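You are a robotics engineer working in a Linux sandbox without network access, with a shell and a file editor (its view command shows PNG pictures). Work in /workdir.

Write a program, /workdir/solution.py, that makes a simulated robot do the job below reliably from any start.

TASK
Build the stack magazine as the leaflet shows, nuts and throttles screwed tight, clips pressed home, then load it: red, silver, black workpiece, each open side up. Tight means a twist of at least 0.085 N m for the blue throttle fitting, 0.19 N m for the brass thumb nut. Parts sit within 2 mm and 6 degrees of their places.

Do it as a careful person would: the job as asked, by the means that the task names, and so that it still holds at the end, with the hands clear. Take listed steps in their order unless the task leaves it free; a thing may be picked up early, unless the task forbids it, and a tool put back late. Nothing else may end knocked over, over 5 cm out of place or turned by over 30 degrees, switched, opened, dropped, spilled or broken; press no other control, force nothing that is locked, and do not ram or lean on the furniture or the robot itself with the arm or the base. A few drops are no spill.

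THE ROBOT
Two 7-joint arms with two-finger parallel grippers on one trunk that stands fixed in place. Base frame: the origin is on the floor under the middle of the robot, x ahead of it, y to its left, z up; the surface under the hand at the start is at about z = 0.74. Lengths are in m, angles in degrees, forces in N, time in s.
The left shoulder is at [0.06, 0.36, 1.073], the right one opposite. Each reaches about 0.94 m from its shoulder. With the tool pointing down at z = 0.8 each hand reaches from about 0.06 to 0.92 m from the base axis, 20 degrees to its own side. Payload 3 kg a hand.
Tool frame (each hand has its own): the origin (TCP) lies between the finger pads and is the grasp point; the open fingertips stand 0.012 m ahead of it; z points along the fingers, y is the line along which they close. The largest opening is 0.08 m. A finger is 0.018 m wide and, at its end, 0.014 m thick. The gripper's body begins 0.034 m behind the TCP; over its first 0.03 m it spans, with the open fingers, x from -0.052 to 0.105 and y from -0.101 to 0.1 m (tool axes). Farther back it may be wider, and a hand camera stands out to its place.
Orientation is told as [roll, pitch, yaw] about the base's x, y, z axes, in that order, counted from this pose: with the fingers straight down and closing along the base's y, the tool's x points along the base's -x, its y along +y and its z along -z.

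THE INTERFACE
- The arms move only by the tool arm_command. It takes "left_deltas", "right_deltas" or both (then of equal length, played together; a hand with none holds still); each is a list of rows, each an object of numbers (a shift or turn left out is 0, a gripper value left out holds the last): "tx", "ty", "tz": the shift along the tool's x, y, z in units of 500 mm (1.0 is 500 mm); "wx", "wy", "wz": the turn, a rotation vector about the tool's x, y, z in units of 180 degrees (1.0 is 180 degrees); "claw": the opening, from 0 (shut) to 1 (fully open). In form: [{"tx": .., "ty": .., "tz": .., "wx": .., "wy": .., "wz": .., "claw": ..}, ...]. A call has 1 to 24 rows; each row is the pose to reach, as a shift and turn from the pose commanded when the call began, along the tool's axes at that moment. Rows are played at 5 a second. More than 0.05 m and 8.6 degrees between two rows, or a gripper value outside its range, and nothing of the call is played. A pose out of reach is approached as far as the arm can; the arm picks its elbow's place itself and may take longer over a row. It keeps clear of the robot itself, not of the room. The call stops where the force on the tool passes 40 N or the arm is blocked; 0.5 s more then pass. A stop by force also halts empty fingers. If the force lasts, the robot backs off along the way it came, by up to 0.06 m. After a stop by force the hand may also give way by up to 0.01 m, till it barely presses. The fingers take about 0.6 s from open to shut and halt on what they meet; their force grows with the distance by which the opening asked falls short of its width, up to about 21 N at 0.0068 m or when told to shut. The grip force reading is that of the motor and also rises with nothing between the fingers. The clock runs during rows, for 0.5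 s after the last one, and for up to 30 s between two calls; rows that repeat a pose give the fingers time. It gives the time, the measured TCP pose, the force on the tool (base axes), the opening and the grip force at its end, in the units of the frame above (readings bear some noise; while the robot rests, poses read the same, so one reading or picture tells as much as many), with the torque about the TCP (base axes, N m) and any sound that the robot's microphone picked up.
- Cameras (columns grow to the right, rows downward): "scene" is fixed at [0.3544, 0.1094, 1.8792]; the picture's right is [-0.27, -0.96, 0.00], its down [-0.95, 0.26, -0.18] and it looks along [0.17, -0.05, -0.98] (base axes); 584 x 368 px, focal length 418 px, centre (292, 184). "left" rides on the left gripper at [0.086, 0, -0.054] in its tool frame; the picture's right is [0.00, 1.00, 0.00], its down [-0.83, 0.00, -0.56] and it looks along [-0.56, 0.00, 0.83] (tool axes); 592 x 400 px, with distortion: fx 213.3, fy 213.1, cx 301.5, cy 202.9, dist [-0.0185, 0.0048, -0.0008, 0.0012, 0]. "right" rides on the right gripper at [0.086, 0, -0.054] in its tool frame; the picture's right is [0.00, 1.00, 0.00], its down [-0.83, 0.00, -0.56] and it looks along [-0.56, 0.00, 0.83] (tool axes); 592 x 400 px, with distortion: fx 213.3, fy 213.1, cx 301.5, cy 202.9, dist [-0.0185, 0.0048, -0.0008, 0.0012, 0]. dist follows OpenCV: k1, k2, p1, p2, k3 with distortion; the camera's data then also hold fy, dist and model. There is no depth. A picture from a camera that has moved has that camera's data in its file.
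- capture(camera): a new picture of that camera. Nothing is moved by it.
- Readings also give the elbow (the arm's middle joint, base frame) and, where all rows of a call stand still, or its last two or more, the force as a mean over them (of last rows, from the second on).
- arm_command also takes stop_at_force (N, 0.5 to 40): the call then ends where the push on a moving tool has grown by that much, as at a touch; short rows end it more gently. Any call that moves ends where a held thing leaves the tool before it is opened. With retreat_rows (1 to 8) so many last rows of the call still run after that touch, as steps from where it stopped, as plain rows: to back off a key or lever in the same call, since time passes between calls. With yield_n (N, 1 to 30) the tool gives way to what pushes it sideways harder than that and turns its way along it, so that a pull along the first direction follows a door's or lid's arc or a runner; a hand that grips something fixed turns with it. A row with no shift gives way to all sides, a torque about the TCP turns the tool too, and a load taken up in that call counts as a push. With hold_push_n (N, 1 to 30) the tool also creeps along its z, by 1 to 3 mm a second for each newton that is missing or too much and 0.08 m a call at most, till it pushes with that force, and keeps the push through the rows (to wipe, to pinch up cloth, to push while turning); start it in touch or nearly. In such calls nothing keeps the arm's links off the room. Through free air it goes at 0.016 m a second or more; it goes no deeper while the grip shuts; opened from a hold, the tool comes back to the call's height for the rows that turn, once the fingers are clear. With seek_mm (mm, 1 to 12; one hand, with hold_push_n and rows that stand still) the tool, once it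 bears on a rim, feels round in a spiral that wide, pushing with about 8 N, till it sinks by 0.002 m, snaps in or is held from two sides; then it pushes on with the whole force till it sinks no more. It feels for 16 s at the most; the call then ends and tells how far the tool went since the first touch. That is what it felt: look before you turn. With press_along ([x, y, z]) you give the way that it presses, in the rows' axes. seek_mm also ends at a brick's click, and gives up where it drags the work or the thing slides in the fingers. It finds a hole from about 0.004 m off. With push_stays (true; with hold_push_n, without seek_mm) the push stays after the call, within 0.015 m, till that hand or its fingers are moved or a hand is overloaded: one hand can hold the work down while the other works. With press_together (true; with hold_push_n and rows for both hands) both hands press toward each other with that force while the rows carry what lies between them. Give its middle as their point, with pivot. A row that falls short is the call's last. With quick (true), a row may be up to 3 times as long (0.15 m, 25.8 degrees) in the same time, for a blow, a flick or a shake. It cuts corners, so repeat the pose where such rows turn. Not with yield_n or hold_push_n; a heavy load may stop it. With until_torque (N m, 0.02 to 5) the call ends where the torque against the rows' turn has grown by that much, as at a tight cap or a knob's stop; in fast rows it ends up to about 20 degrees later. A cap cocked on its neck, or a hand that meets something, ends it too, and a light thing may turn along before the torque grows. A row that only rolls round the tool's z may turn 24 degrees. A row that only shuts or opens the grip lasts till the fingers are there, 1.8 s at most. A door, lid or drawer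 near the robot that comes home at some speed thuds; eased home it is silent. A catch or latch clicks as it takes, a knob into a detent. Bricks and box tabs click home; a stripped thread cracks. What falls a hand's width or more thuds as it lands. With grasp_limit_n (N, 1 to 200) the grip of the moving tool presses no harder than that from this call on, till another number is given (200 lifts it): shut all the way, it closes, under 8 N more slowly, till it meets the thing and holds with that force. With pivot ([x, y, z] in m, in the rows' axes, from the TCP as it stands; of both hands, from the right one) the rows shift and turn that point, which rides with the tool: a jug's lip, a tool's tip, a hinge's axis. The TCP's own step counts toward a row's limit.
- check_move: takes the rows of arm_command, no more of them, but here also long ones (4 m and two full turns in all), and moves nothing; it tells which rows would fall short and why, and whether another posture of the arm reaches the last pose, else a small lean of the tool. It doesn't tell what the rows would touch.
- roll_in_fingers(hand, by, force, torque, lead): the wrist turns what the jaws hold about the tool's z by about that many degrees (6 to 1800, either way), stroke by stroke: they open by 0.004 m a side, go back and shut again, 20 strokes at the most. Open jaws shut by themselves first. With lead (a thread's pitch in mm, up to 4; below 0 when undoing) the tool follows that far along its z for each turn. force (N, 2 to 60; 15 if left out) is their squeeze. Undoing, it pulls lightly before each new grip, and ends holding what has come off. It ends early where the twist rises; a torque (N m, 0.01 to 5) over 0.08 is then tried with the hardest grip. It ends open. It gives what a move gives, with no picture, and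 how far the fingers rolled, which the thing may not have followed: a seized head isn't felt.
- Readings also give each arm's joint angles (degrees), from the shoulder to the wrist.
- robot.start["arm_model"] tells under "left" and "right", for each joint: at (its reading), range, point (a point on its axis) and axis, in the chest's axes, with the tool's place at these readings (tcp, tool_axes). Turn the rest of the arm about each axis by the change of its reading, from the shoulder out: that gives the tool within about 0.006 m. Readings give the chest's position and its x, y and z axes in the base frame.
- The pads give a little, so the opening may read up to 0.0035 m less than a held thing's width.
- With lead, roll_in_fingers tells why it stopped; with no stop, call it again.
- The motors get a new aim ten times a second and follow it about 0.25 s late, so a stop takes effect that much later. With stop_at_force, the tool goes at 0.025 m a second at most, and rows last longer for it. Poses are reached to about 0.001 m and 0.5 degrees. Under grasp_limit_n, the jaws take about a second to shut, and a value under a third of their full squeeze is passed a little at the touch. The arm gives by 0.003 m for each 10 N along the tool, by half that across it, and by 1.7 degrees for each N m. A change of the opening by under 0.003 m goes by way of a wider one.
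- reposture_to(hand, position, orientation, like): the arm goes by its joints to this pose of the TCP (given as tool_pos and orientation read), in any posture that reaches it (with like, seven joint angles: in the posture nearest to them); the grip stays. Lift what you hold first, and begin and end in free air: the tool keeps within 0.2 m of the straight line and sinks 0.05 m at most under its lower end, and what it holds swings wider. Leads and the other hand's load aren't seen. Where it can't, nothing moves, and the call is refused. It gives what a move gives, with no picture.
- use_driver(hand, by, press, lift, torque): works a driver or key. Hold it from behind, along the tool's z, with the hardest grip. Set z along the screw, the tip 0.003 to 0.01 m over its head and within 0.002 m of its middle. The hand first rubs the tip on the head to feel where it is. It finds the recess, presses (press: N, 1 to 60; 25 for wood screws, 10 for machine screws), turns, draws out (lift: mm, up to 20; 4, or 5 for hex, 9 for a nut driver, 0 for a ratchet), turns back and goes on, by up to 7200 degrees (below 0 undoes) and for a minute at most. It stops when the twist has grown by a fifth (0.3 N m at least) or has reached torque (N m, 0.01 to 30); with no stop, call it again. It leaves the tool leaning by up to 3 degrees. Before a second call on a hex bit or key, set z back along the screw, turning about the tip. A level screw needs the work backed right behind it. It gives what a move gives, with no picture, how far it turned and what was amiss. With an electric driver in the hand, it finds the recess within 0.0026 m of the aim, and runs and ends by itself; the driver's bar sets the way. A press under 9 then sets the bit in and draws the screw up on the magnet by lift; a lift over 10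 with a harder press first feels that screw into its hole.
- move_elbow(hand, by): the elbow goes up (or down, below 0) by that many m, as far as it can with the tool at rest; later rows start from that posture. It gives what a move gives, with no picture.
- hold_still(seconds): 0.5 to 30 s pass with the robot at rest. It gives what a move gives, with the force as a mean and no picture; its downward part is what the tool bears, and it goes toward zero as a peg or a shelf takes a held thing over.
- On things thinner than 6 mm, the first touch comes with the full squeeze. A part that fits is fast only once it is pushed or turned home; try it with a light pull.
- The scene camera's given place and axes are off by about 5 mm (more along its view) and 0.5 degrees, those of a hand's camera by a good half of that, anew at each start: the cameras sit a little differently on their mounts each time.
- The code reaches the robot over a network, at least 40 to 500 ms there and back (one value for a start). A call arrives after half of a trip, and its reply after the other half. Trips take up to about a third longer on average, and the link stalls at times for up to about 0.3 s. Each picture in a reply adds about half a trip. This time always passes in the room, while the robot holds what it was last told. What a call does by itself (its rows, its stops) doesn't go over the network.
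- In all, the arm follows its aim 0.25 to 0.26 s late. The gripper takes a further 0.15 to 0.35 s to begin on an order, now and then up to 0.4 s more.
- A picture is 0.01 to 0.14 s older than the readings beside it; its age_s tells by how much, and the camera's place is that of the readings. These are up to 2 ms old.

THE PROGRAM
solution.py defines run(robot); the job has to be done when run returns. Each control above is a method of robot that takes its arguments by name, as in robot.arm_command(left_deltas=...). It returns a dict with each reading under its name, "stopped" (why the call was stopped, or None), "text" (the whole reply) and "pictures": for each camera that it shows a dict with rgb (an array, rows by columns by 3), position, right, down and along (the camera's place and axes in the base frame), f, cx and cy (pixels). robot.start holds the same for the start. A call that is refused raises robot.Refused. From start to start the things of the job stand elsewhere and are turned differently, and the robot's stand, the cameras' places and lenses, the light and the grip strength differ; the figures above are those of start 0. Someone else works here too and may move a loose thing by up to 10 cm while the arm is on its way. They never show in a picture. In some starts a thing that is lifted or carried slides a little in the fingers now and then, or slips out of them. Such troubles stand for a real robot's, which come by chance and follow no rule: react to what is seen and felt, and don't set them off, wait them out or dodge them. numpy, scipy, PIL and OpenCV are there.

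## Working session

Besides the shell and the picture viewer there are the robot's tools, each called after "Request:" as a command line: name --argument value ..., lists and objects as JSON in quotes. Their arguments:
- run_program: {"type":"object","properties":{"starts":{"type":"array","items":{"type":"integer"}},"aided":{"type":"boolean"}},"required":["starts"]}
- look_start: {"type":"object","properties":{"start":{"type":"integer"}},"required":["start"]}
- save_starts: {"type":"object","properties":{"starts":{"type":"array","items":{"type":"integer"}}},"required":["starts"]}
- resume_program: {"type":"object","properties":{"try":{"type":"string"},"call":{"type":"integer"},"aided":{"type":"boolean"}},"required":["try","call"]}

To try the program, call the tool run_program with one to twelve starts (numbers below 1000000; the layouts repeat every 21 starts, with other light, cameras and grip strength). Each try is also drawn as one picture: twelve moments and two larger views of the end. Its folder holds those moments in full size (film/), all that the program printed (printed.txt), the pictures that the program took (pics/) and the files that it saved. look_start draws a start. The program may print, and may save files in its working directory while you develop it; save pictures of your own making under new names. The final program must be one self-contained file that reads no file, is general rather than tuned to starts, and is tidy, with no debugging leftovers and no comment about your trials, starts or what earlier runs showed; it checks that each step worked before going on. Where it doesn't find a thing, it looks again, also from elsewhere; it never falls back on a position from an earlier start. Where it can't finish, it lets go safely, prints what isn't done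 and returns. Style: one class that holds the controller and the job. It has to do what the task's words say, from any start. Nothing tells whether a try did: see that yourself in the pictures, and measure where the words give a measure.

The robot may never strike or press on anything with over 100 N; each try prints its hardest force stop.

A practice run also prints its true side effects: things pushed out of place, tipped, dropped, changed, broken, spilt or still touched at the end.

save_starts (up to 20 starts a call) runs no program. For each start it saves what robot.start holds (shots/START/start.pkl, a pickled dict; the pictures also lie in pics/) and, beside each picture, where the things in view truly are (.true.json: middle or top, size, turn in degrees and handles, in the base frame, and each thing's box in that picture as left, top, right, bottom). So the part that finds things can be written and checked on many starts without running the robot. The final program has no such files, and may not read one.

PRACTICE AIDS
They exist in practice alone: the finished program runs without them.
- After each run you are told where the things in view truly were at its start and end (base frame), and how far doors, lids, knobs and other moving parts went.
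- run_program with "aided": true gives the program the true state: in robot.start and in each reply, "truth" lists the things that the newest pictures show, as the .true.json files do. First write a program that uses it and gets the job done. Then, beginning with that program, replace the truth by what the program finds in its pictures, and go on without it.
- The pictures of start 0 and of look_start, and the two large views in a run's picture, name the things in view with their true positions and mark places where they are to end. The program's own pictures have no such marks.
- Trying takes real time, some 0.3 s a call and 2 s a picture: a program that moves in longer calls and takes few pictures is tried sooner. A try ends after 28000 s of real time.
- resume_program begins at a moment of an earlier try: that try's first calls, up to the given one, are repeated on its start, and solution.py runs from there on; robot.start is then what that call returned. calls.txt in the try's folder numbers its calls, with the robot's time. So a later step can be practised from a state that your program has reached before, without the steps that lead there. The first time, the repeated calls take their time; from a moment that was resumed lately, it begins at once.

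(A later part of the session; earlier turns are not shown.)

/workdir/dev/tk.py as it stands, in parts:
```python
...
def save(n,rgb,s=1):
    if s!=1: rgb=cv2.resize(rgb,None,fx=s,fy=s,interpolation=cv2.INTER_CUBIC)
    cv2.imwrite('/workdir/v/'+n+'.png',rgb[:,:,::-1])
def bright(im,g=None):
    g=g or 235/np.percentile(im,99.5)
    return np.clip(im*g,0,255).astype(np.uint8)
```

```bash
cd /workdir/dev; ls ../runs/004_start0; head -22 ../runs/004_start0/printed.txt; cat > mont.py <<'E'
from tk import *
import sys
def mont(name,ims,cols=3,labels=None):
    ims=[np.ascontiguousarray(i) for i in ims]
    if labels:
        for i,l in zip(ims,labels): cv2.putText(i,str(l),(4,14),0,0.5,(255,255,0),1,cv2.LINE_AA)
    H=max(i.shape[0] for i in ims); W=max(i.shape[1] for i in ims)
    out=np.zeros((H*((len(ims)+cols-1)//cols),W*cols,3),np.uint8)
    for k,i in enumerate(ims): out[k//cols*H:k//cols*H+i.shape[0],k%cols*W:k%cols*W+i.shape[1]]=i
    save(name,out)
E
python3 - <<'E'
from mont import *
L=pickle.load(open('../runs/004_start0/log.pkl','rb'))
print(len(L),L[0]['keys'])
R0=np.diag([-1.,1,-1])
for i,l in enumerate(L):
    R=Rot.from_euler('xyz',l['ori'],degrees=True).as_matrix()@R0
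    p=l['pic']; 
    if i%3==0: print(i,l['tag'],np.round(R.T@(p['position']-l['pos'])*1000,2),np.round((p['position']-R@[0.086,0,-0.0537]-l['pos'])*1000,2),np.round(R.T@p['along'],4),np.round(R.T@p['right'],4))
ims=[cv2.resize(bright(l['pic']['rgb'][:330,100:500],1.5),None,fx=1.45,fy=1.45,interpolation=cv2.INTER_CUBIC)[::-1,::-1] for l in L]
lab=[f"{i} {l['tag']}" for i,l in enumerate(L)]
for k in range(0,len(L),9): mont(f'p{k//9}',ims[k:k+9],3,lab[k:k+9])
E
```

```text
calls.txt
film
film.png
log.pkl
pics
printed.txt
solution.py
rail 0 [ 2.2 -0.4  0.2] [0. 0. 0.] [ 2.2 -0.4  0.2] [0. 0. 0.]
rail -60 [ 0.8   0.95 -0.3 ] [ 0.09  0.05 -0.  ] [ 0.8   0.95 -0.3 ] [ 0.09  0.05 -0.  ]
rail 60 [ 0.1  -1.65 -0.2 ] [-0.09  0.05  0.  ] [ 0.1  -1.65 -0.2 ] [-0.09  0.05  0.  ]
pusher 60 [-2.   -0.35  0.3 ] [-0.09  0.05  0.  ] [-2.   -0.35  0.3 ] [-0.09  0.05  0.  ]
pusher 0 [ 1.2 -0.1  1.7] [ 0.2 -0.1  0.1] [ 1.2 -0.1  1.7] [ 0.2 -0.1  0.1]
pusher -75 [-0.82 -1.66  0.1 ] [ 0.15 -0.17  0.2 ] [-0.82 -1.66  0.1 ] [ 0.15 -0.17  0.2 ]
skip2 stop 0
skip2 stop 0
sensor -80 [-1.48 -1.47 -1.4 ] [-0.02  0.1  -0.1 ] [-1.48 -1.47 -1.4 ] [-0.02  0.1  -0.1 ]
sensor 0 [-1.2 -0.4  0.9] [-0.1 -0.   0. ] [-1.2 -0.4  0.9] [-0.1 -0.   0. ]
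sensor 80 [-0.58 -0.93  0.2 ] [ 0.08 -0.12 -0.  ] [-0.58 -0.93  0.2 ] [ 0.08 -0.12 -0.  ]
cyl 80 [-1.08 -1.43 -0.1 ] [ 0.08 -0.12 -0.  ] [-1.08 -1.43 -0.1 ] [ 0.08 -0.12 -0.  ]
cyl 0 [-0.8 -0.1 -0.8] [ 0.   0.1 -0.1] [-0.8 -0.1 -0.8] [ 0.   0.1 -0.1]
cyl -80 [ 2.12 -0.17 -0.4 ] [ 0.  0. -0.] [ 2.12 -0.17 -0.4 ] [ 0.  0. -0.]
cyl 0 [-1.16 -1.   -0.9 ] [ 0.   0.1 -0.1] [-1.16 -1.   -0.9 ] [ 0.   0.1 -0.1]
pin -70 [ 0.1  -2.17 -0.8 ] [-0.06 -0.13  0.1 ] [ 0.1  -2.17 -0.8 ] [-0.06 -0.13  0.1 ]
pin 0 [-0.2  0.6  0.3] [-0.2 -0.1 -0.1] [-0.2  0.6  0.3] [-0.2 -0.1 -0.1]
pin 70 [-0.5  -0.03  0.1 ] [-0.16 -0.15 -0.1 ] [-0.5  -0.03  0.1 ] [-0.16 -0.15 -0.1 ]
clips 70 [1.7  2.47 1.7 ] [-0.16 -0.15 -0.1 ] [1.7  2.47 1.7 ] [-0.16 -0.15 -0.1 ]
clips 0 [-0.6  0.4 -0.5] [0.3 0.1 0.3] [-0.6  0.4 -0.5] [0.3 0.1 0.3]
clips -70 [-0.2   1.53  0.7 ] [-0.13  0.06 -0.  ] [-0.2   1.53  0.7 ] [-0.13  0.06 -0.  ]
clips -85 [0.83 0.22 0.4 ] [ 0.1   0.01 -0.  ] [0.83 0.22 0.4 ] [ 0.1   0.01 -0.  ]
45 ['stopped', 'text', 'taken', 'pictures']
0 rail [ 86.    0.2 -53.6] [ 0.   0.2 -0.1] [-5.617e-01  8.000e-04  8.273e-01] [ 9.e-04  1.e+00 -2.e-04]
3 pusher [ 8.611e+01 -1.000e-02 -5.335e+01] [-0.05 -0.1  -0.35] [-0.5622  0.0012  0.8271] [ 8.e-04  1.e+00 -9.e-04]
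6 sensor [ 86.69  -0.09 -53.6 ] [-0.21  0.66 -0.1 ] [-5.621e-01 -7.000e-04  8.270e-01] [-6.e-04  1.e+00  4.e-04]
9 cyl [ 86.27   0.21 -53.35] [-0.26 -0.23 -0.35] [-5.617e-01  6.000e-04  8.274e-01] [ 7.e-04  1.e+00 -2.e-04]
12 cyl [ 86.61   0.22 -53.54] [-0.48  0.22 -0.4 ] [-0.562   0.0011  0.8271] [ 4.0e-04  1.0e+00 -1.2e-03]
15 pin [ 86.15   0.16 -53.85] [-0.2  -0.09  0.15] [-0.5617  0.0009  0.8273] [-6.0e-04  1.0e+00 -1.6e-03]
18 clips [ 86.37  -0.23 -53.35] [-0.34  0.27 -0.35] [-5.617e-01  3.000e-04  8.274e-01] [ 4.e-04  1.e+00 -0.e+00]
21 fit [ 86.19   0.11 -53.65] [-0.19  0.11 -0.05] [-0.5616  0.001   0.8274] [ 5.e-04  1.e+00 -9.e-04]
24 reed [ 85.79   0.26 -54.  ] [0.21 0.26 0.3 ] [-5.624e-01  8.000e-04  8.268e-01] [-1.0e-04  1.0e+00 -1.1e-03]
27 studs [ 85.79   0.46 -53.95] [0.21 0.46 0.25] [-5.615e-01  4.000e-04  8.274e-01] [ 5.e-04  1.e+00 -1.e-04]
30 tube [ 85.99   0.16 -53.85] [0.01 0.16 0.15] [-5.620e-01  8.000e-04  8.271e-01] [ 1.e-03  1.e+00 -2.e-04]
33 nut [ 86.     0.41 -53.85] [-0.01  0.41  0.15] [-0.562   0.001   0.8272] [ 3.e-04  1.e+00 -9.e-04]
36 red [ 85.9    0.51 -53.75] [0.1  0.51 0.05] [-5.614e-01  3.000e-04  8.275e-01] [-0.e+00  1.e+00 -5.e-04]
39 silver [ 86.11   0.54 -53.65] [-0.11  0.54 -0.05] [-5.620e-01 -5.000e-04  8.272e-01] [-3.e-04  1.e+00  4.e-04]
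42 bridge [ 86.49   0.42 -53.88] [-0.24  0.62 -0.05] [-0.5623 -0.001   0.8269] [-2.0e-04  1.0e+00  1.1e-03]
```

View /workdir/v/p0.png

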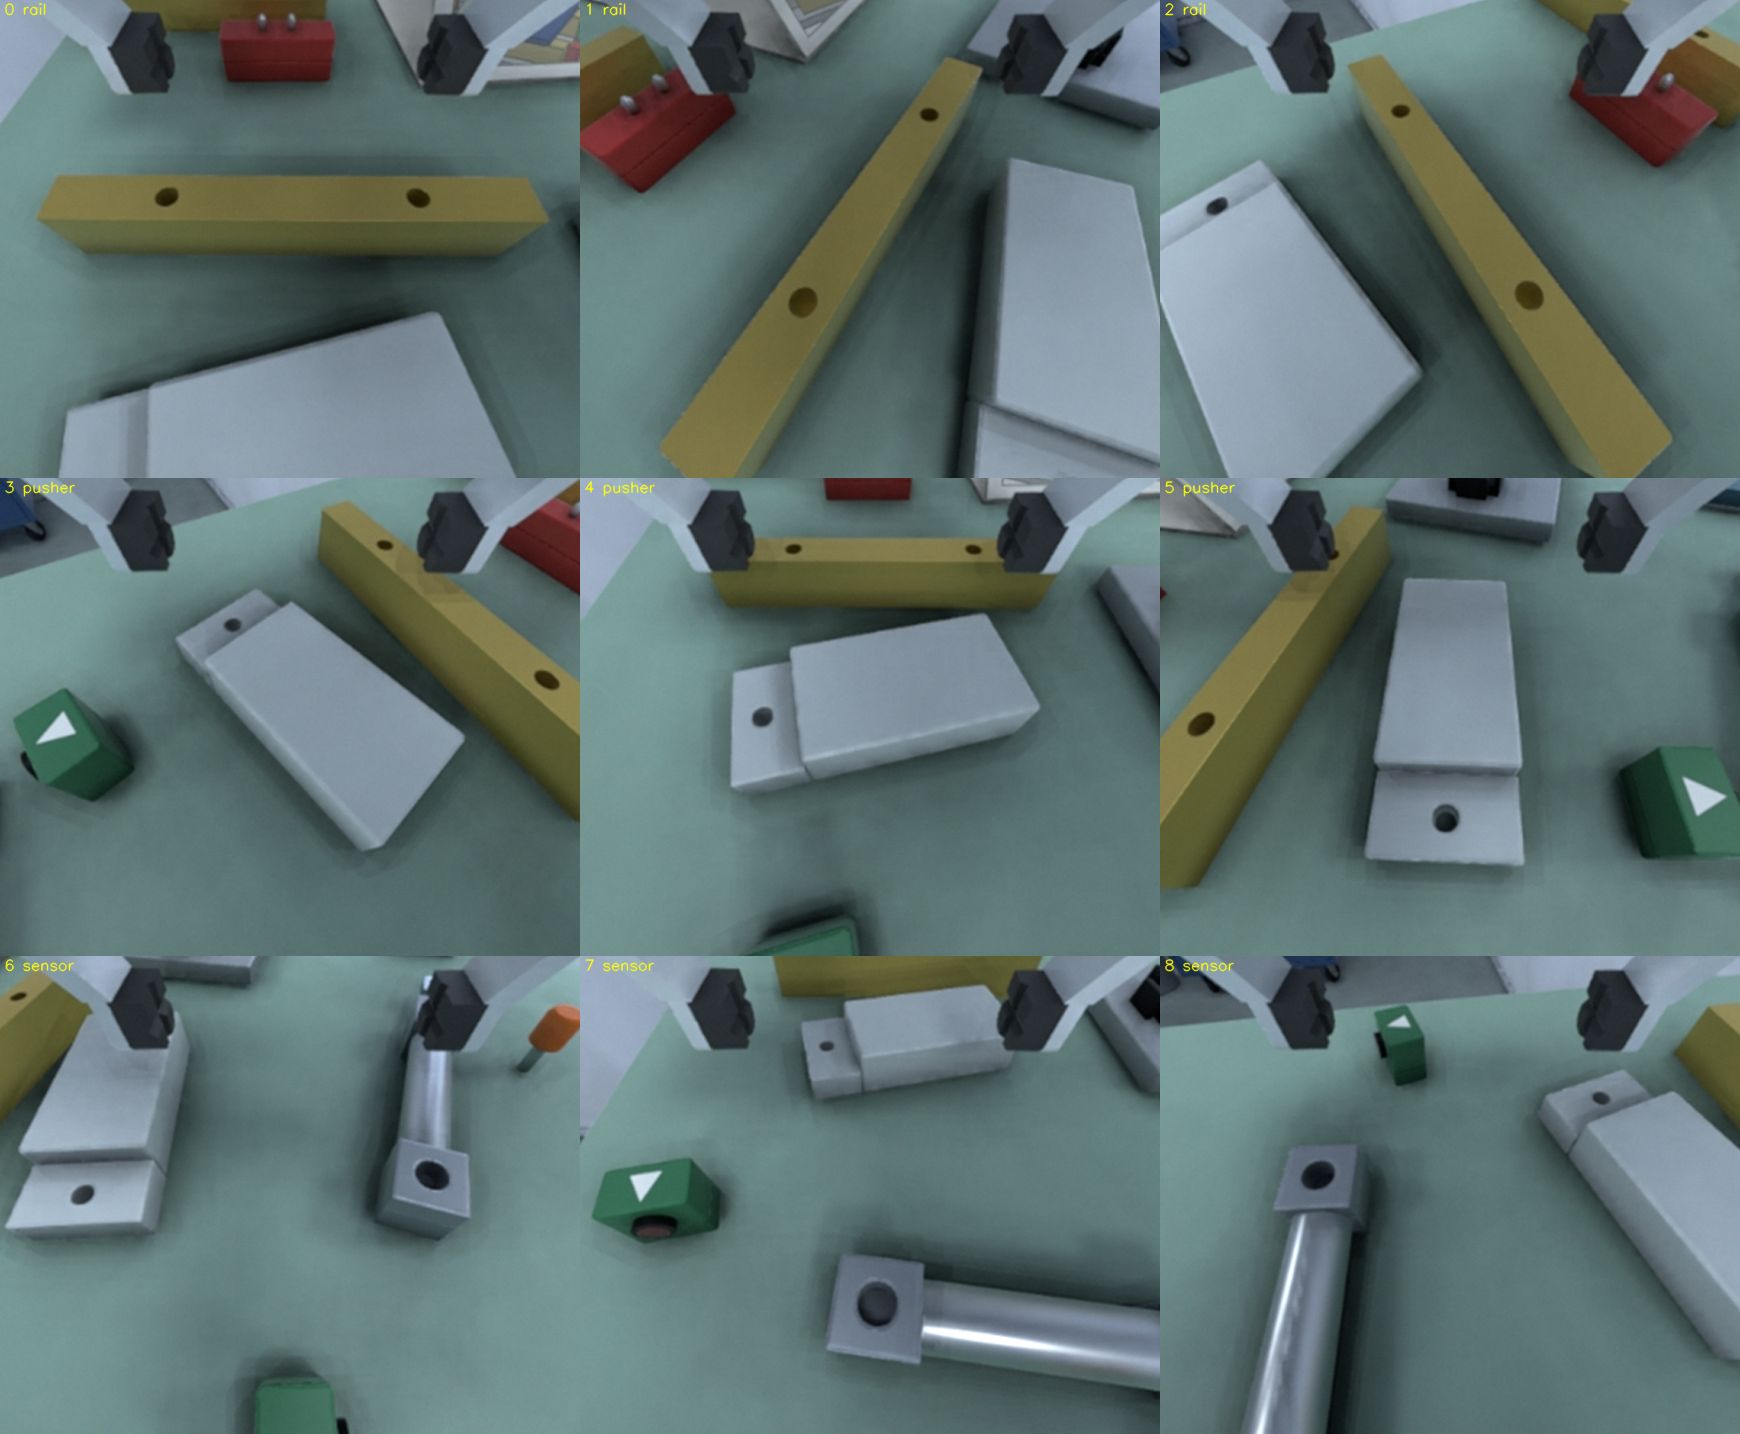

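View /workdir/v/p1.png

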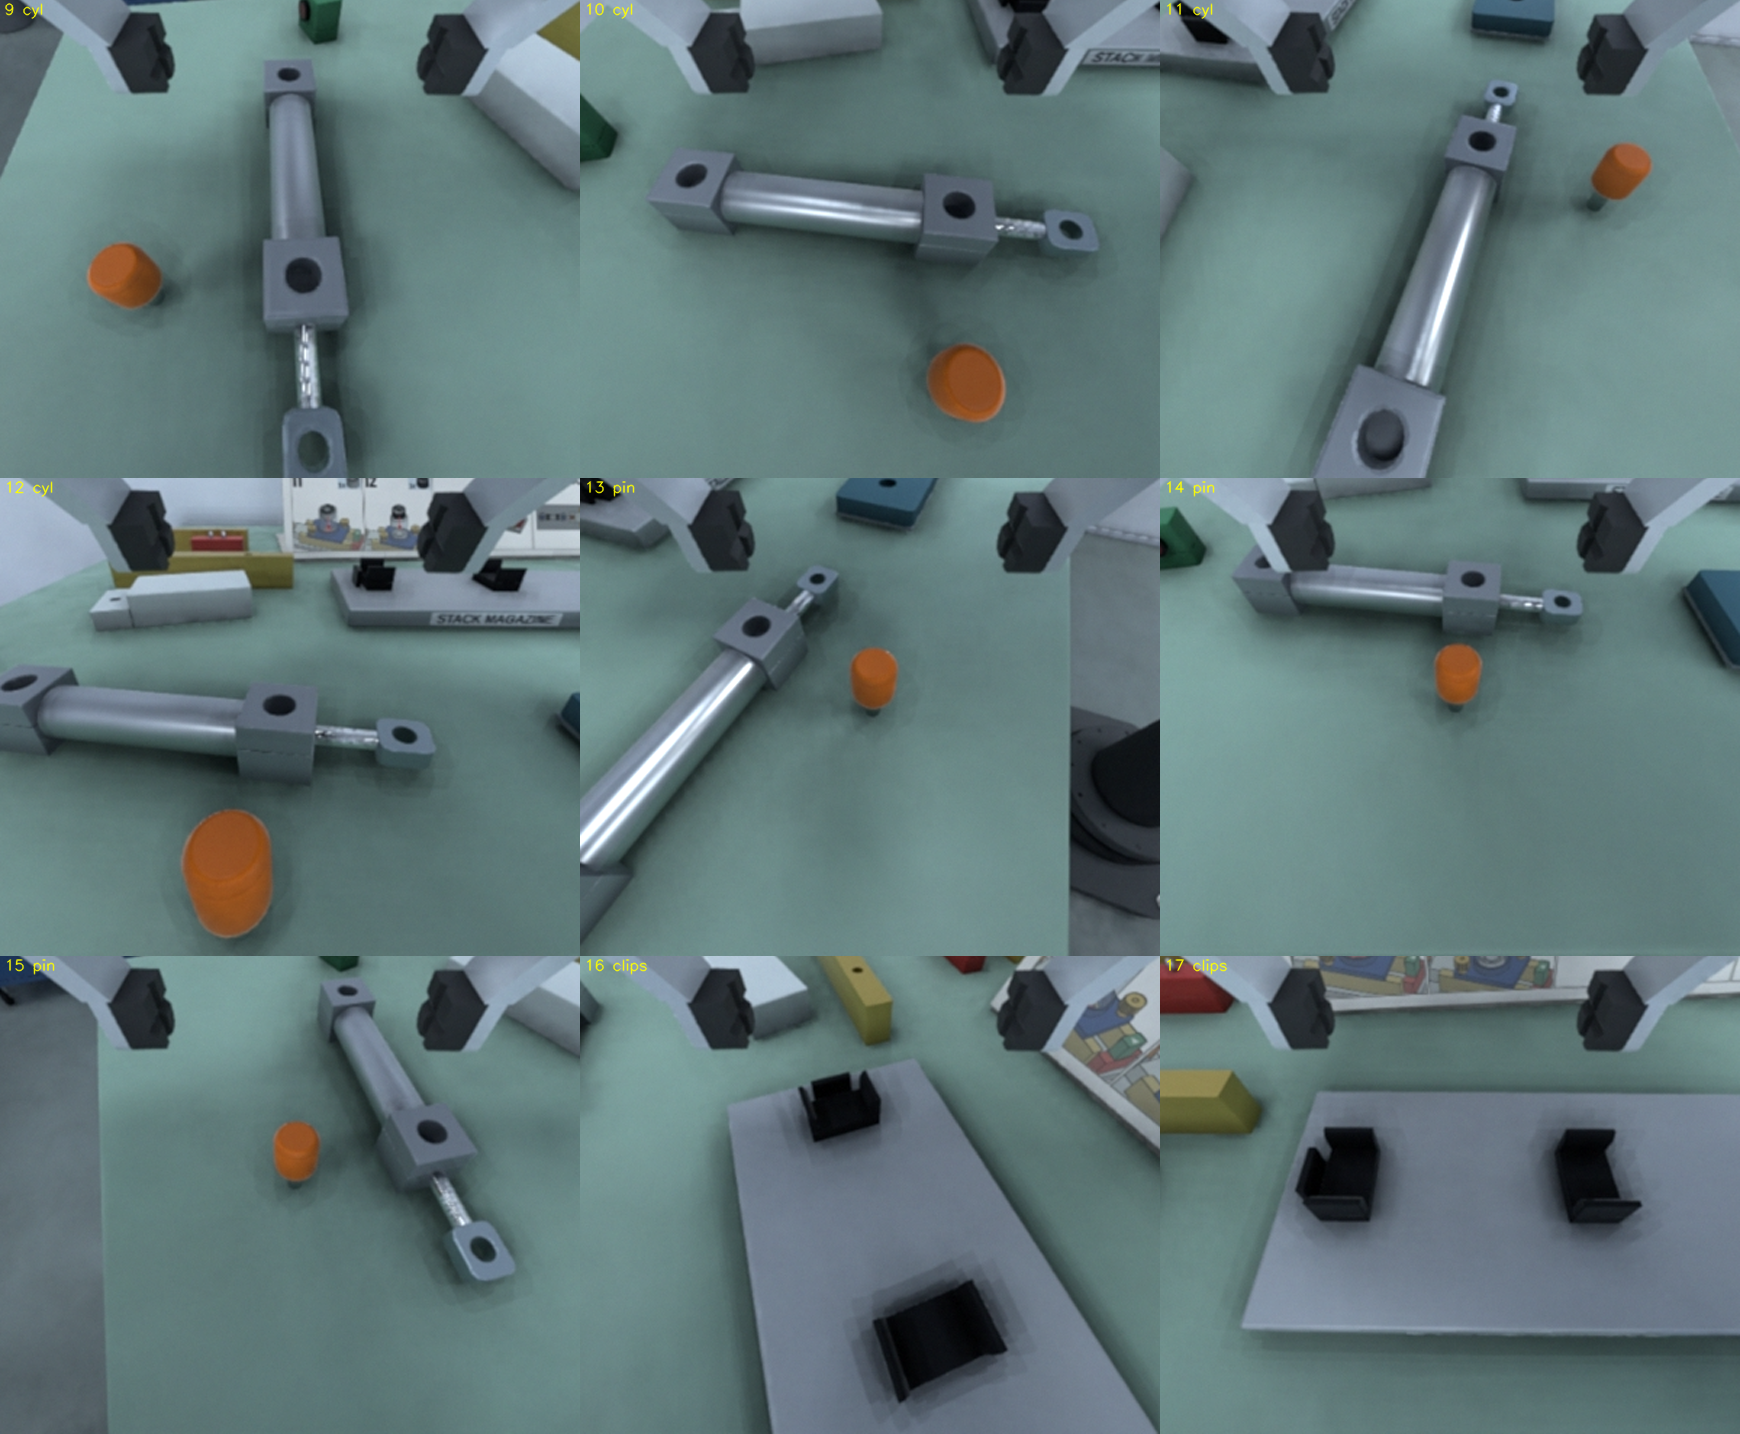

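View /workdir/v/p2.png

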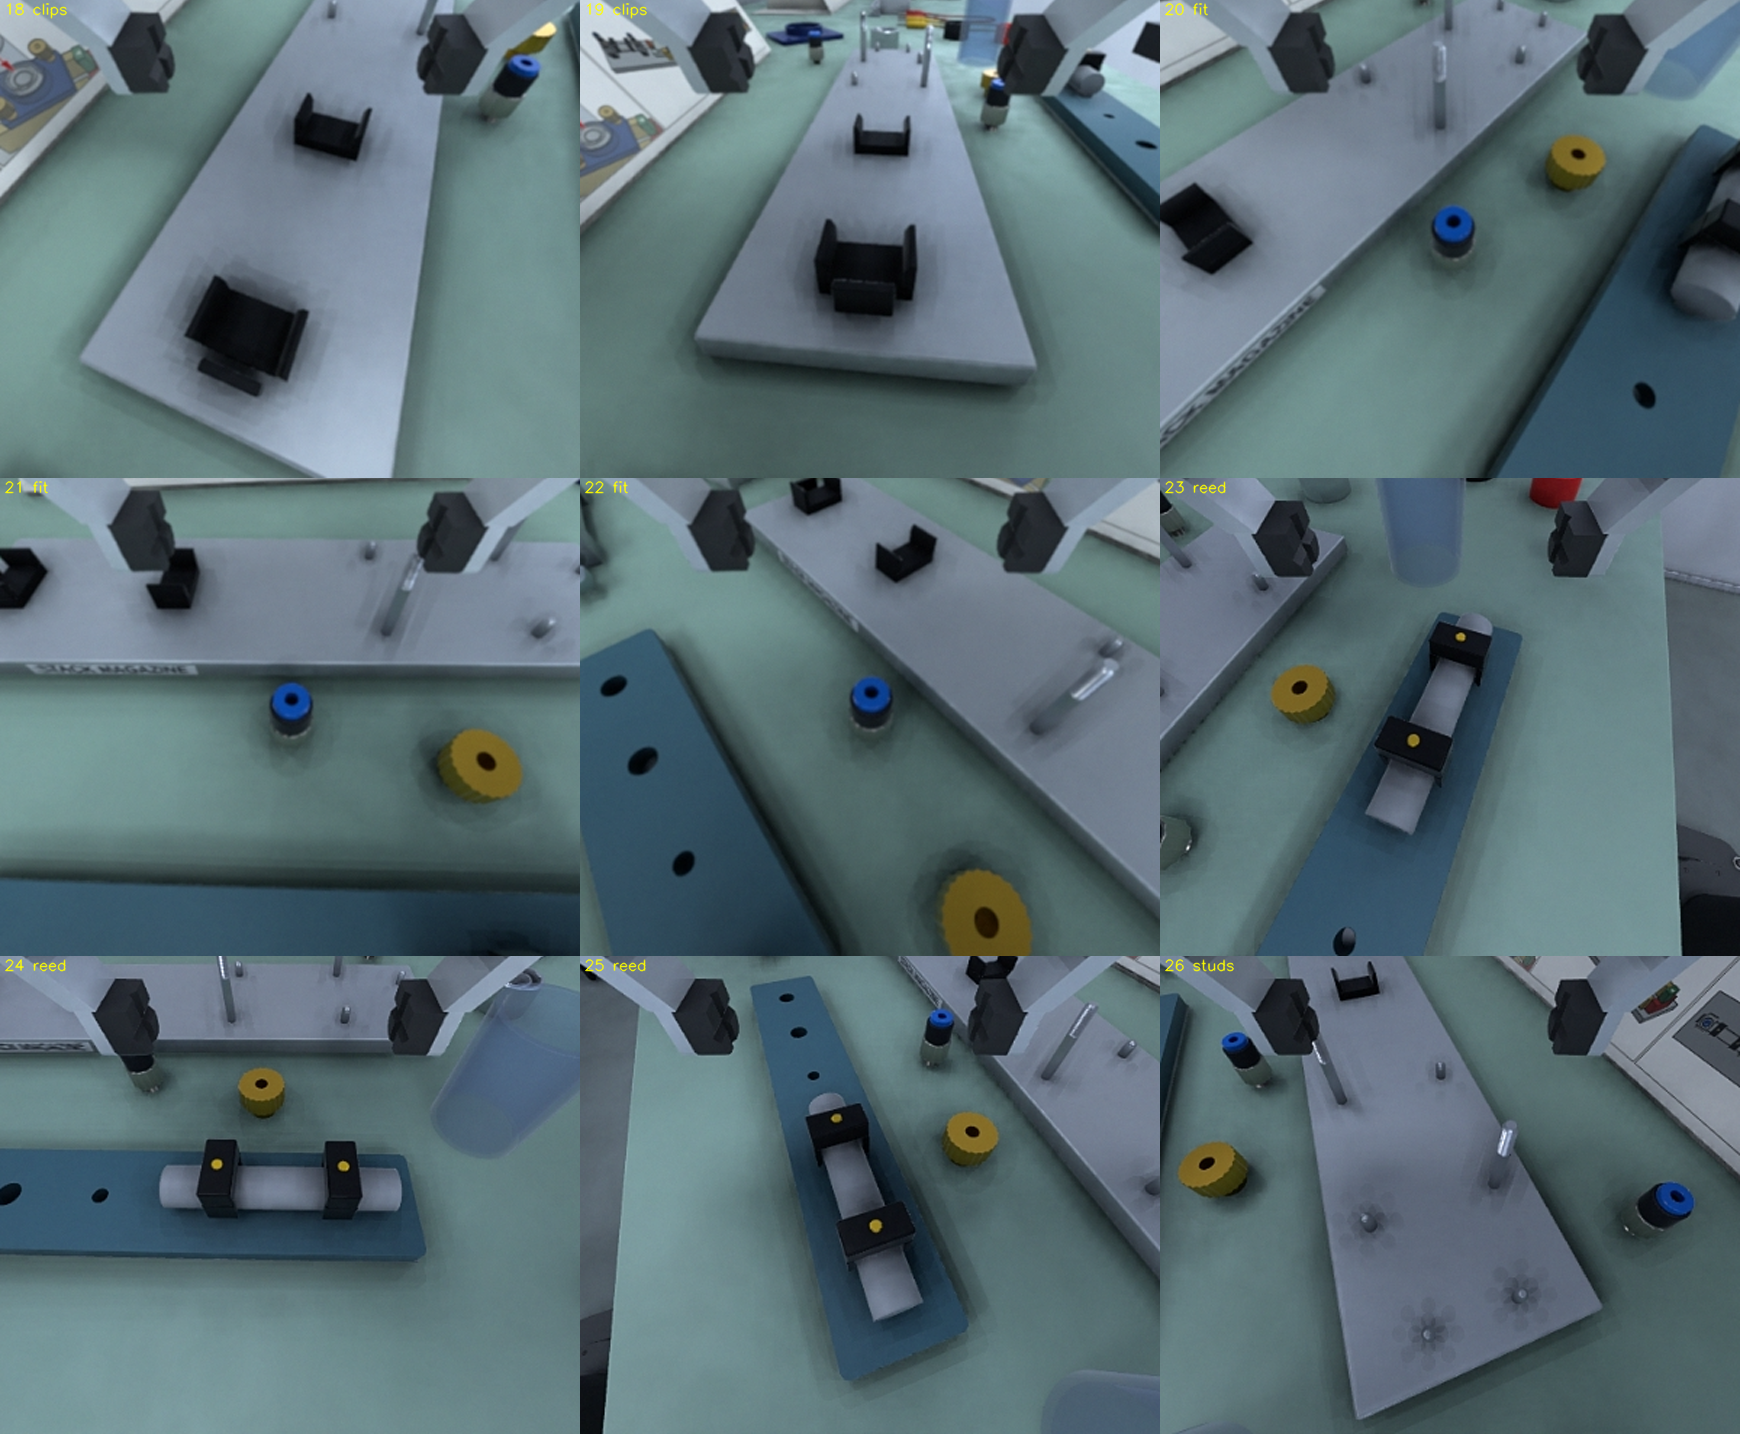

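View /workdir/v/p3.png

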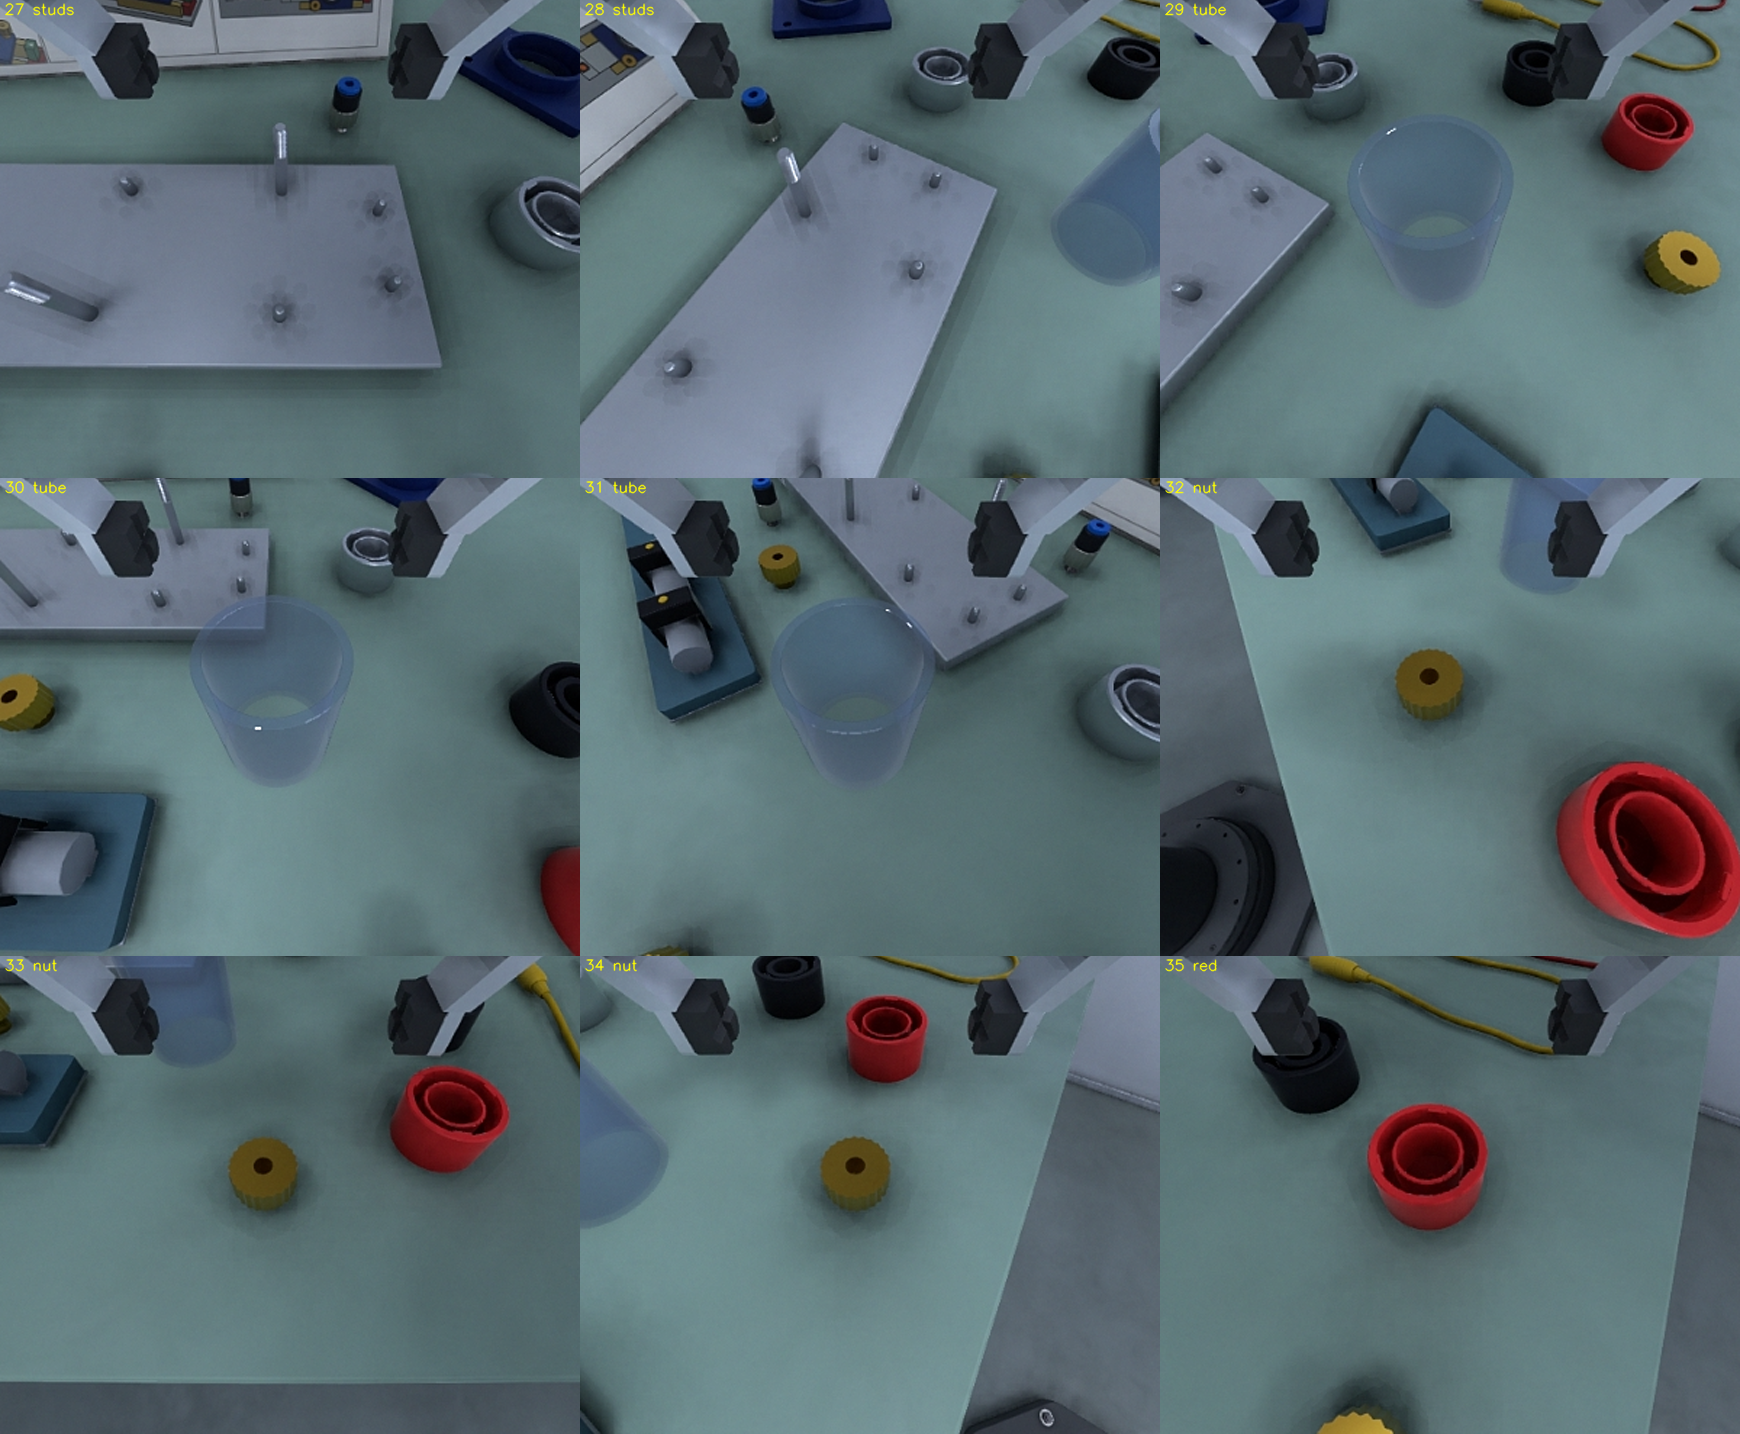

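View /workdir/v/p4.png

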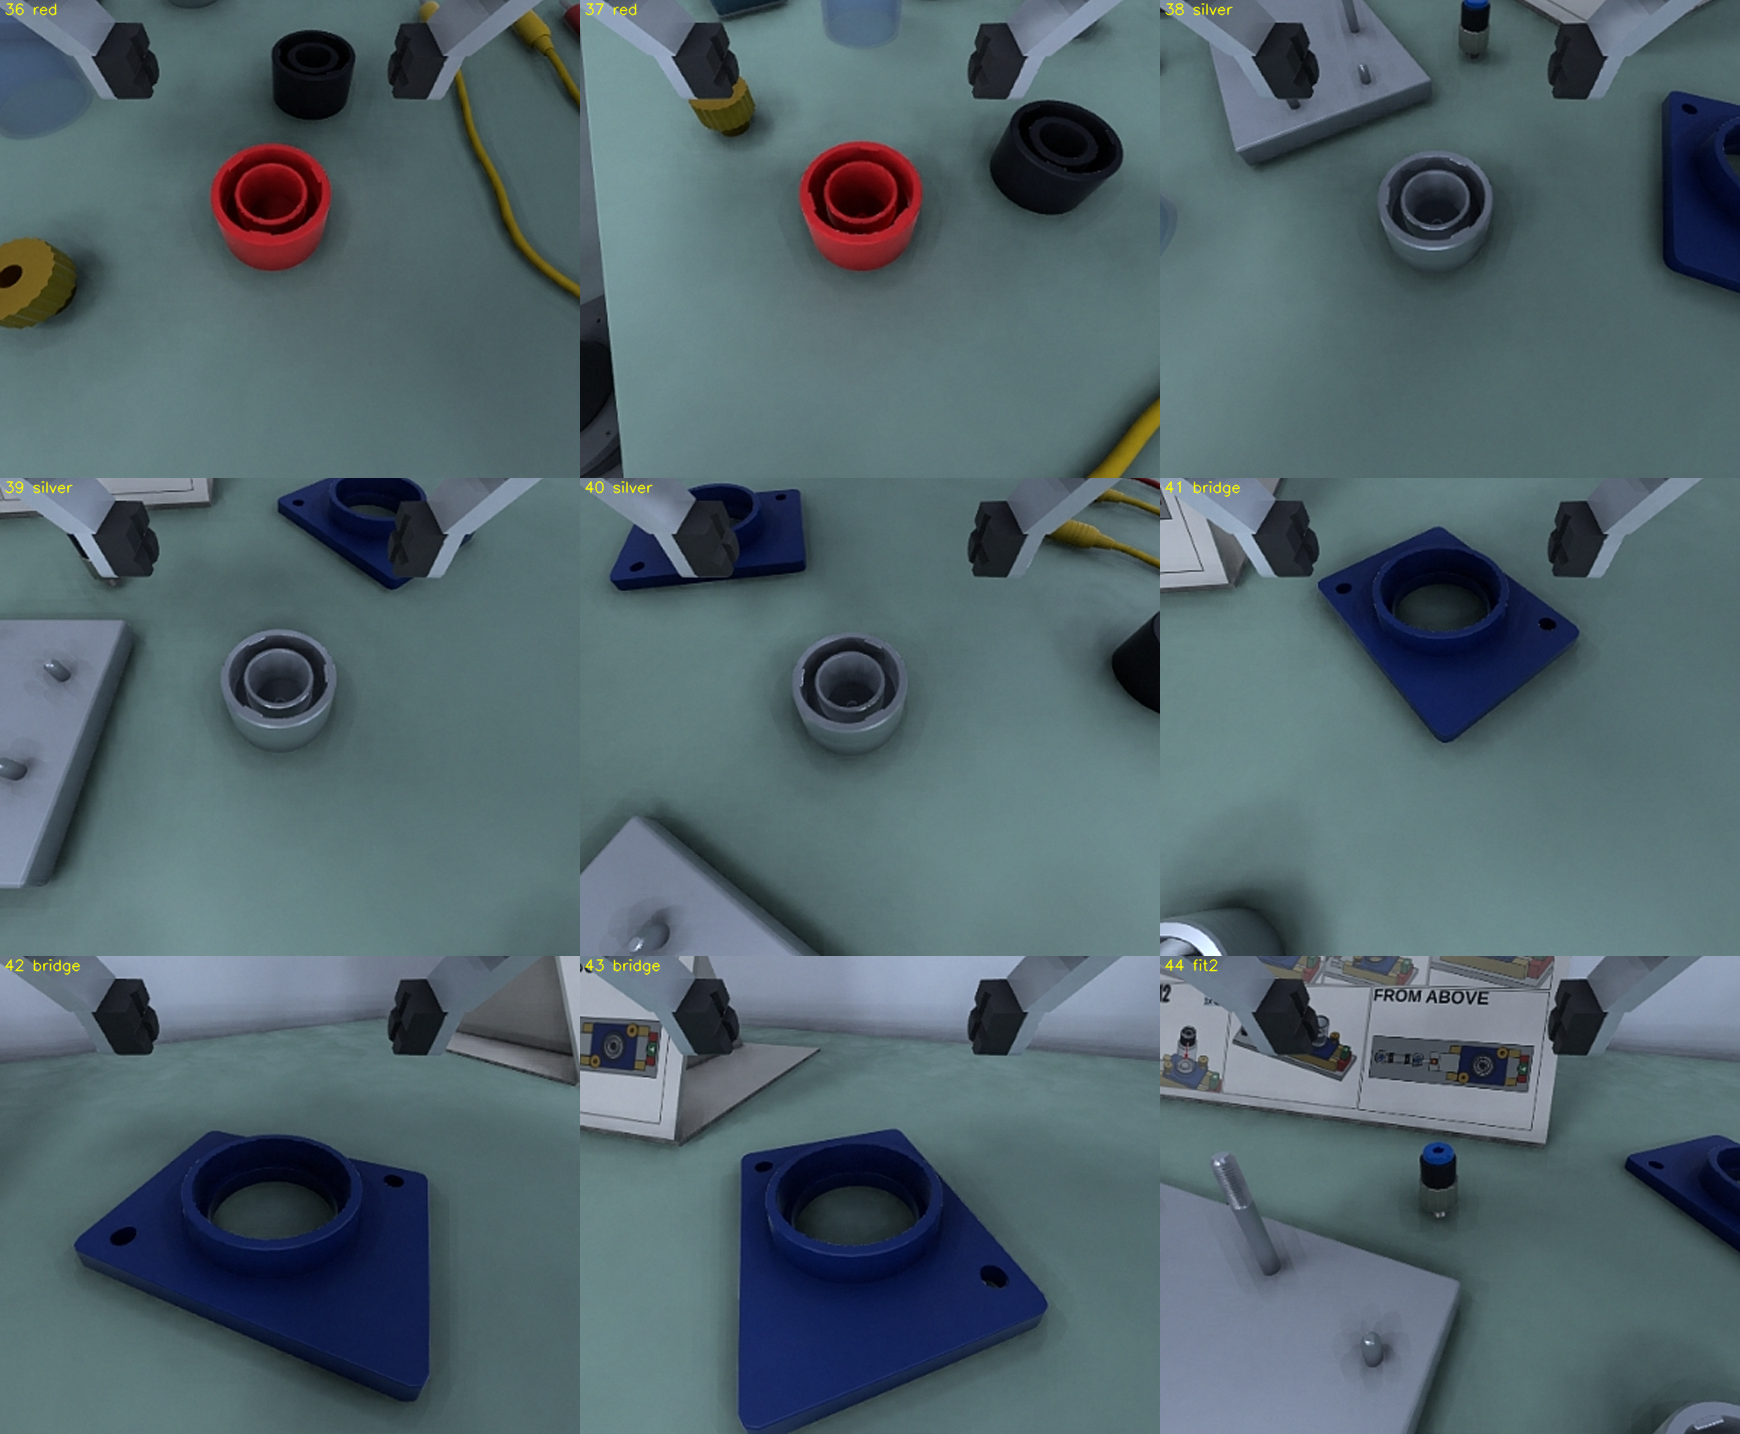

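```bash
cd /workdir
cat > dev/vis0.py <<'E'
import numpy as np, cv2
from types import SimpleNamespace as NS
from scipy.spatial.transform import Rotation as Rot
MM=1e-3
def pose(p=(0,0,0),R=None,yaw=0):
    T=np.eye(4); T[:3,3]=p; T[:3,:3]=Rot.from_euler('z',yaw,degrees=True).as_matrix() if R is None else R
    return T
def twist(d):
    return pose(d[:3],Rot.from_rotvec(d[3:]).as_matrix())
def apply(T,P): return P@T[:3,:3].T+T[:3,3]
inv=np.linalg.inv
def box(x0,x1,y0,y1,z0,z1,w=1): return NS(kind='box',lo=np.array([x0,y0,z0])*MM,hi=np.array([x1,y1,z1])*MM,w=w)
def rod(x,y,r,z0,z1,w=1): return NS(kind='rod',axis=2,lo=np.array([x-r,y-r,z0])*MM,hi=np.array([x+r,y+r,z1])*MM,w=w)
def bar(x0,x1,z,r,w=1): return NS(kind='rod',axis=0,lo=np.array([x0,-r,z-r])*MM,hi=np.array([x1,r,z+r])*MM,w=w)
def ring(x,y,z,r,w=1): return NS(kind='ring',axis=2,lo=np.array([x-r,y-r,z])*MM,hi=np.array([x+r,y+r,z])*MM,w=w)
def mark(z,pts,w=1): return NS(kind='mark',pts=np.c_[np.array(pts,float),np.full(len(pts),z)]*MM,w=w)
E3=np.eye(3)
def outline(shape,eye,step):
    """edge samples: point, tangent, facing, weight"""
    out=[]
    def line(a,b,vis,w,tag):
        L=np.linalg.norm(b-a); n=int(L/step+1.37); f=((np.arange(n)+.5)/n)[:,None]
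        m=min(.0012/L,.3); f=m+f*(1-2*m)
        out.append((a+f*(b-a),np.tile((b-a)/L,(n,1)),np.full(n,vis*w),np.full(n,tag)))
    for si,s in enumerate(shape):
        if s.kind=='mark':
            for a,b in zip(s.pts,np.roll(s.pts,1,0)): line(a,b,eye[2]>a[2],s.w,si*100)
            continue
        c=(s.lo+s.hi)/2; h=(s.hi-s.lo)/2
        if s.kind=='box':
            for k in range(3):
                i,j=(k+1)%3,(k+2)%3
                for a in(-1,1):
                    for b in(-1,1):
                        m=c+E3[i]*h*a+E3[j]*h*b; d=(eye-m)/np.linalg.norm(eye-m); f1,f2=d[i]*a,d[j]*b
                        vis=0 if max(f1,f2)<0.0 else (0.4 if min(f1,f2)>0 else 1)
                        if max(f1,f2)<0.06: vis=0
                        line(m-E3[k]*h,m+E3[k]*h,vis,s.w,si*100+k*4+(a+1)+(b+1)//2)
            continue
        k=s.axis; i,j=(k+1)%3,(k+2)%3; r=h[i]; n=max(int(2*np.pi*r/step+.63),12); t=np.arange(n)*2*np.pi/n
        rad=np.outer(np.cos(t),E3[i])+np.outer(np.sin(t),E3[j]); tan=np.cross(E3[k],rad)
        for e in((1,) if s.kind=='ring' else(-1,1)):
            P=c+E3[k]*h*e+r*rad; cap=(eye-P)[:,k]*e>0; side=np.sum((eye-P)*rad,1)>0
            out.append((P,tan,(cap*1. if s.kind=='ring' else np.where(cap&side,.4,cap|side))*s.w,np.full(n,si*100+(e+1)//2)))
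        if s.kind=='rod':
            d=eye-c; d[k]=0; D=np.linalg.norm(d); d/=D; cs=min(r/D,1); sn=np.sqrt(1-cs*cs)
            for e in(-1,1):
                m=c+r*(cs*d+e*sn*np.cross(E3[k],d)); line(m-E3[k]*h,m+E3[k]*h,D>1.3*r,s.w,si*100+2)
    return [np.concatenate(x) for x in zip(*out)]
def hidden(shape,eye,P,margin=0.0006):
    D=P-eye; L=np.linalg.norm(D,axis=1); D=D/L[:,None]; D=np.where(np.abs(D)<1e-9,1e-9,D); hid=np.zeros(len(P),bool)
    for s in shape:
        if s.kind not in('box','rod') or getattr(s,'clear',0): continue
        a=(s.lo+1e-4-eye)/D; b=(s.hi-1e-4-eye)/D; t0=np.minimum(a,b).max(1); t1=np.maximum(a,b).min(1)
        if s.kind=='rod':
            ij=[(s.axis+1)%3,(s.axis+2)%3]; o=(eye-(s.lo+s.hi)/2)[ij]; d=D[:,ij]; r=(s.hi-s.lo)[ij[0]]/2-1e-4
            A=np.sum(d*d,1); B=d@o; q=B*B-A*(o@o-r*r); w=np.sqrt(np.maximum(q,0))
            t0=np.maximum(t0,(-B-w)/A); t1=np.where(q>0,np.minimum(t1,(-B+w)/A),-1)
        hid|=(t1>t0)&(t0<L-margin)&(t1>0)
    return hid
def project(v,Q):
    z=np.maximum(Q[...,2],1e-4); x,y=np.clip(Q[...,0]/z,-3,3),np.clip(Q[...,1]/z,-3,3)
    k1,k2,p1,p2,k3=v.dist; r2=x*x+y*y; g=1+r2*(k1+r2*(k2+r2*k3))
    return np.stack([v.f*(x*g+2*p1*x*y+p2*(r2+2*x*x))+v.cx,v.fy*(y*g+p1*(r2+2*y*y)+2*p2*x*y)+v.cy],-1)
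def fingers(gap):
    g=gap*500
    out=[box(-36,33,-101,101,-90,-35.5,0)]
    for s in(-1,1):
        for y0,y1,x,z0,z1 in((-2.5,15.5,10.5,-12,13),(2,22,11.5,-25,-12),(4,28,12.5,-40,-25)):
            a,b=sorted((s*(g+y0),s*(g+y1))); out.append(box(-x,x,a,b,z0,z1,0))
    return out
def edges(v,uv,n,reach,sigma):
    s=np.arange(-reach-1.5,reach+1.51,.5); t=n[:,::-1]*[1,-1]
    prof=0
    for k in(-1,0,1):
        xy=(uv[:,None]+k*t[:,None]+s[None,:,None]*n[:,None]).astype(np.float32)
        prof=prof+cv2.remap(v.img,xy[...,0],xy[...,1],cv2.INTER_CUBIC,borderMode=cv2.BORDER_REPLICATE)/3
    d=(prof[:,3:]-prof[:,:-3])/1.5; s=(s[3:]+s[:-3])/2
    lum=d.mean(2); g=np.sqrt(lum**2+3*((d-lum[...,None])**2).sum(2))
    g=g/(prof.mean((1,2))[:,None]+.5*v.level)
    c=g[:,1:-1]; peak=(c>=g[:,:-2])&(c>g[:,2:])
    off=s[1:-1]+.25*(g[:,:-2]-g[:,2:])/np.minimum(g[:,:-2]-2*c+g[:,2:],-1e-9)
    sc=np.where(peak,c*np.exp(-.5*(s[1:-1]/sigma)**2),0); k=sc.argmax(1); r=np.arange(len(k))
    ok=sc[r,k]>0
    return np.where(ok,off[r,k],0),np.where(ok,c[r,k],0)
NOM=pose((0.086,0,-0.0537),np.array([[0,-0.8271,-0.5620],[1,0,0],[0,-0.5620,0.8271]]))
NOM[:3,:3]=Rot.from_matrix(NOM[:3,:3]).as_matrix()
R0=np.diag([-1.,1,-1])
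def mkview(l,src='cam'):
    p=l['pic']; C=pose(p['position'],Rot.from_matrix(np.array([p['right'],p['down'],p['along']]).T).as_matrix())
    tool=C@inv(NOM)
    if src=='tool': tool=pose(l['pos'],Rot.from_euler('xyz',l['ori'],degrees=True).as_matrix()@R0)
    img=cv2.GaussianBlur(p['rgb'].astype(np.float32),(0,0),.6)
    return NS(hand=l['hand'],tool=tool,img=img,rgb=p['rgb'],level=float(np.median(img)),f=p['f'],fy=p['fy'],cx=p['cx'],cy=p['cy'],dist=p['dist'],gap=l['gap'],tag=l.get('tag'))
E
cd dev; python3 - <<'E'
from mont import *
L=pickle.load(open('../runs/004_start0/log.pkl','rb'))
def z(i,x,y,w=110,h=80,s=5,g=1.7): return cv2.resize(bright(L[i]['pic']['rgb'][y:y+h,x:x+w],g),None,fx=s,fy=s,interpolation=cv2.INTER_CUBIC)[::-1,::-1]
mont('a',[z(0,360,250),z(0,255,260),z(19,245,105,g=3),z(44,255,135,g=2.2),z(44,385,130,g=2),z(31,385,215,g=2.2),z(6,90,240),z(37,340,230,g=2),z(17,375,140,g=3)])
E
```

```text
(no output)
```

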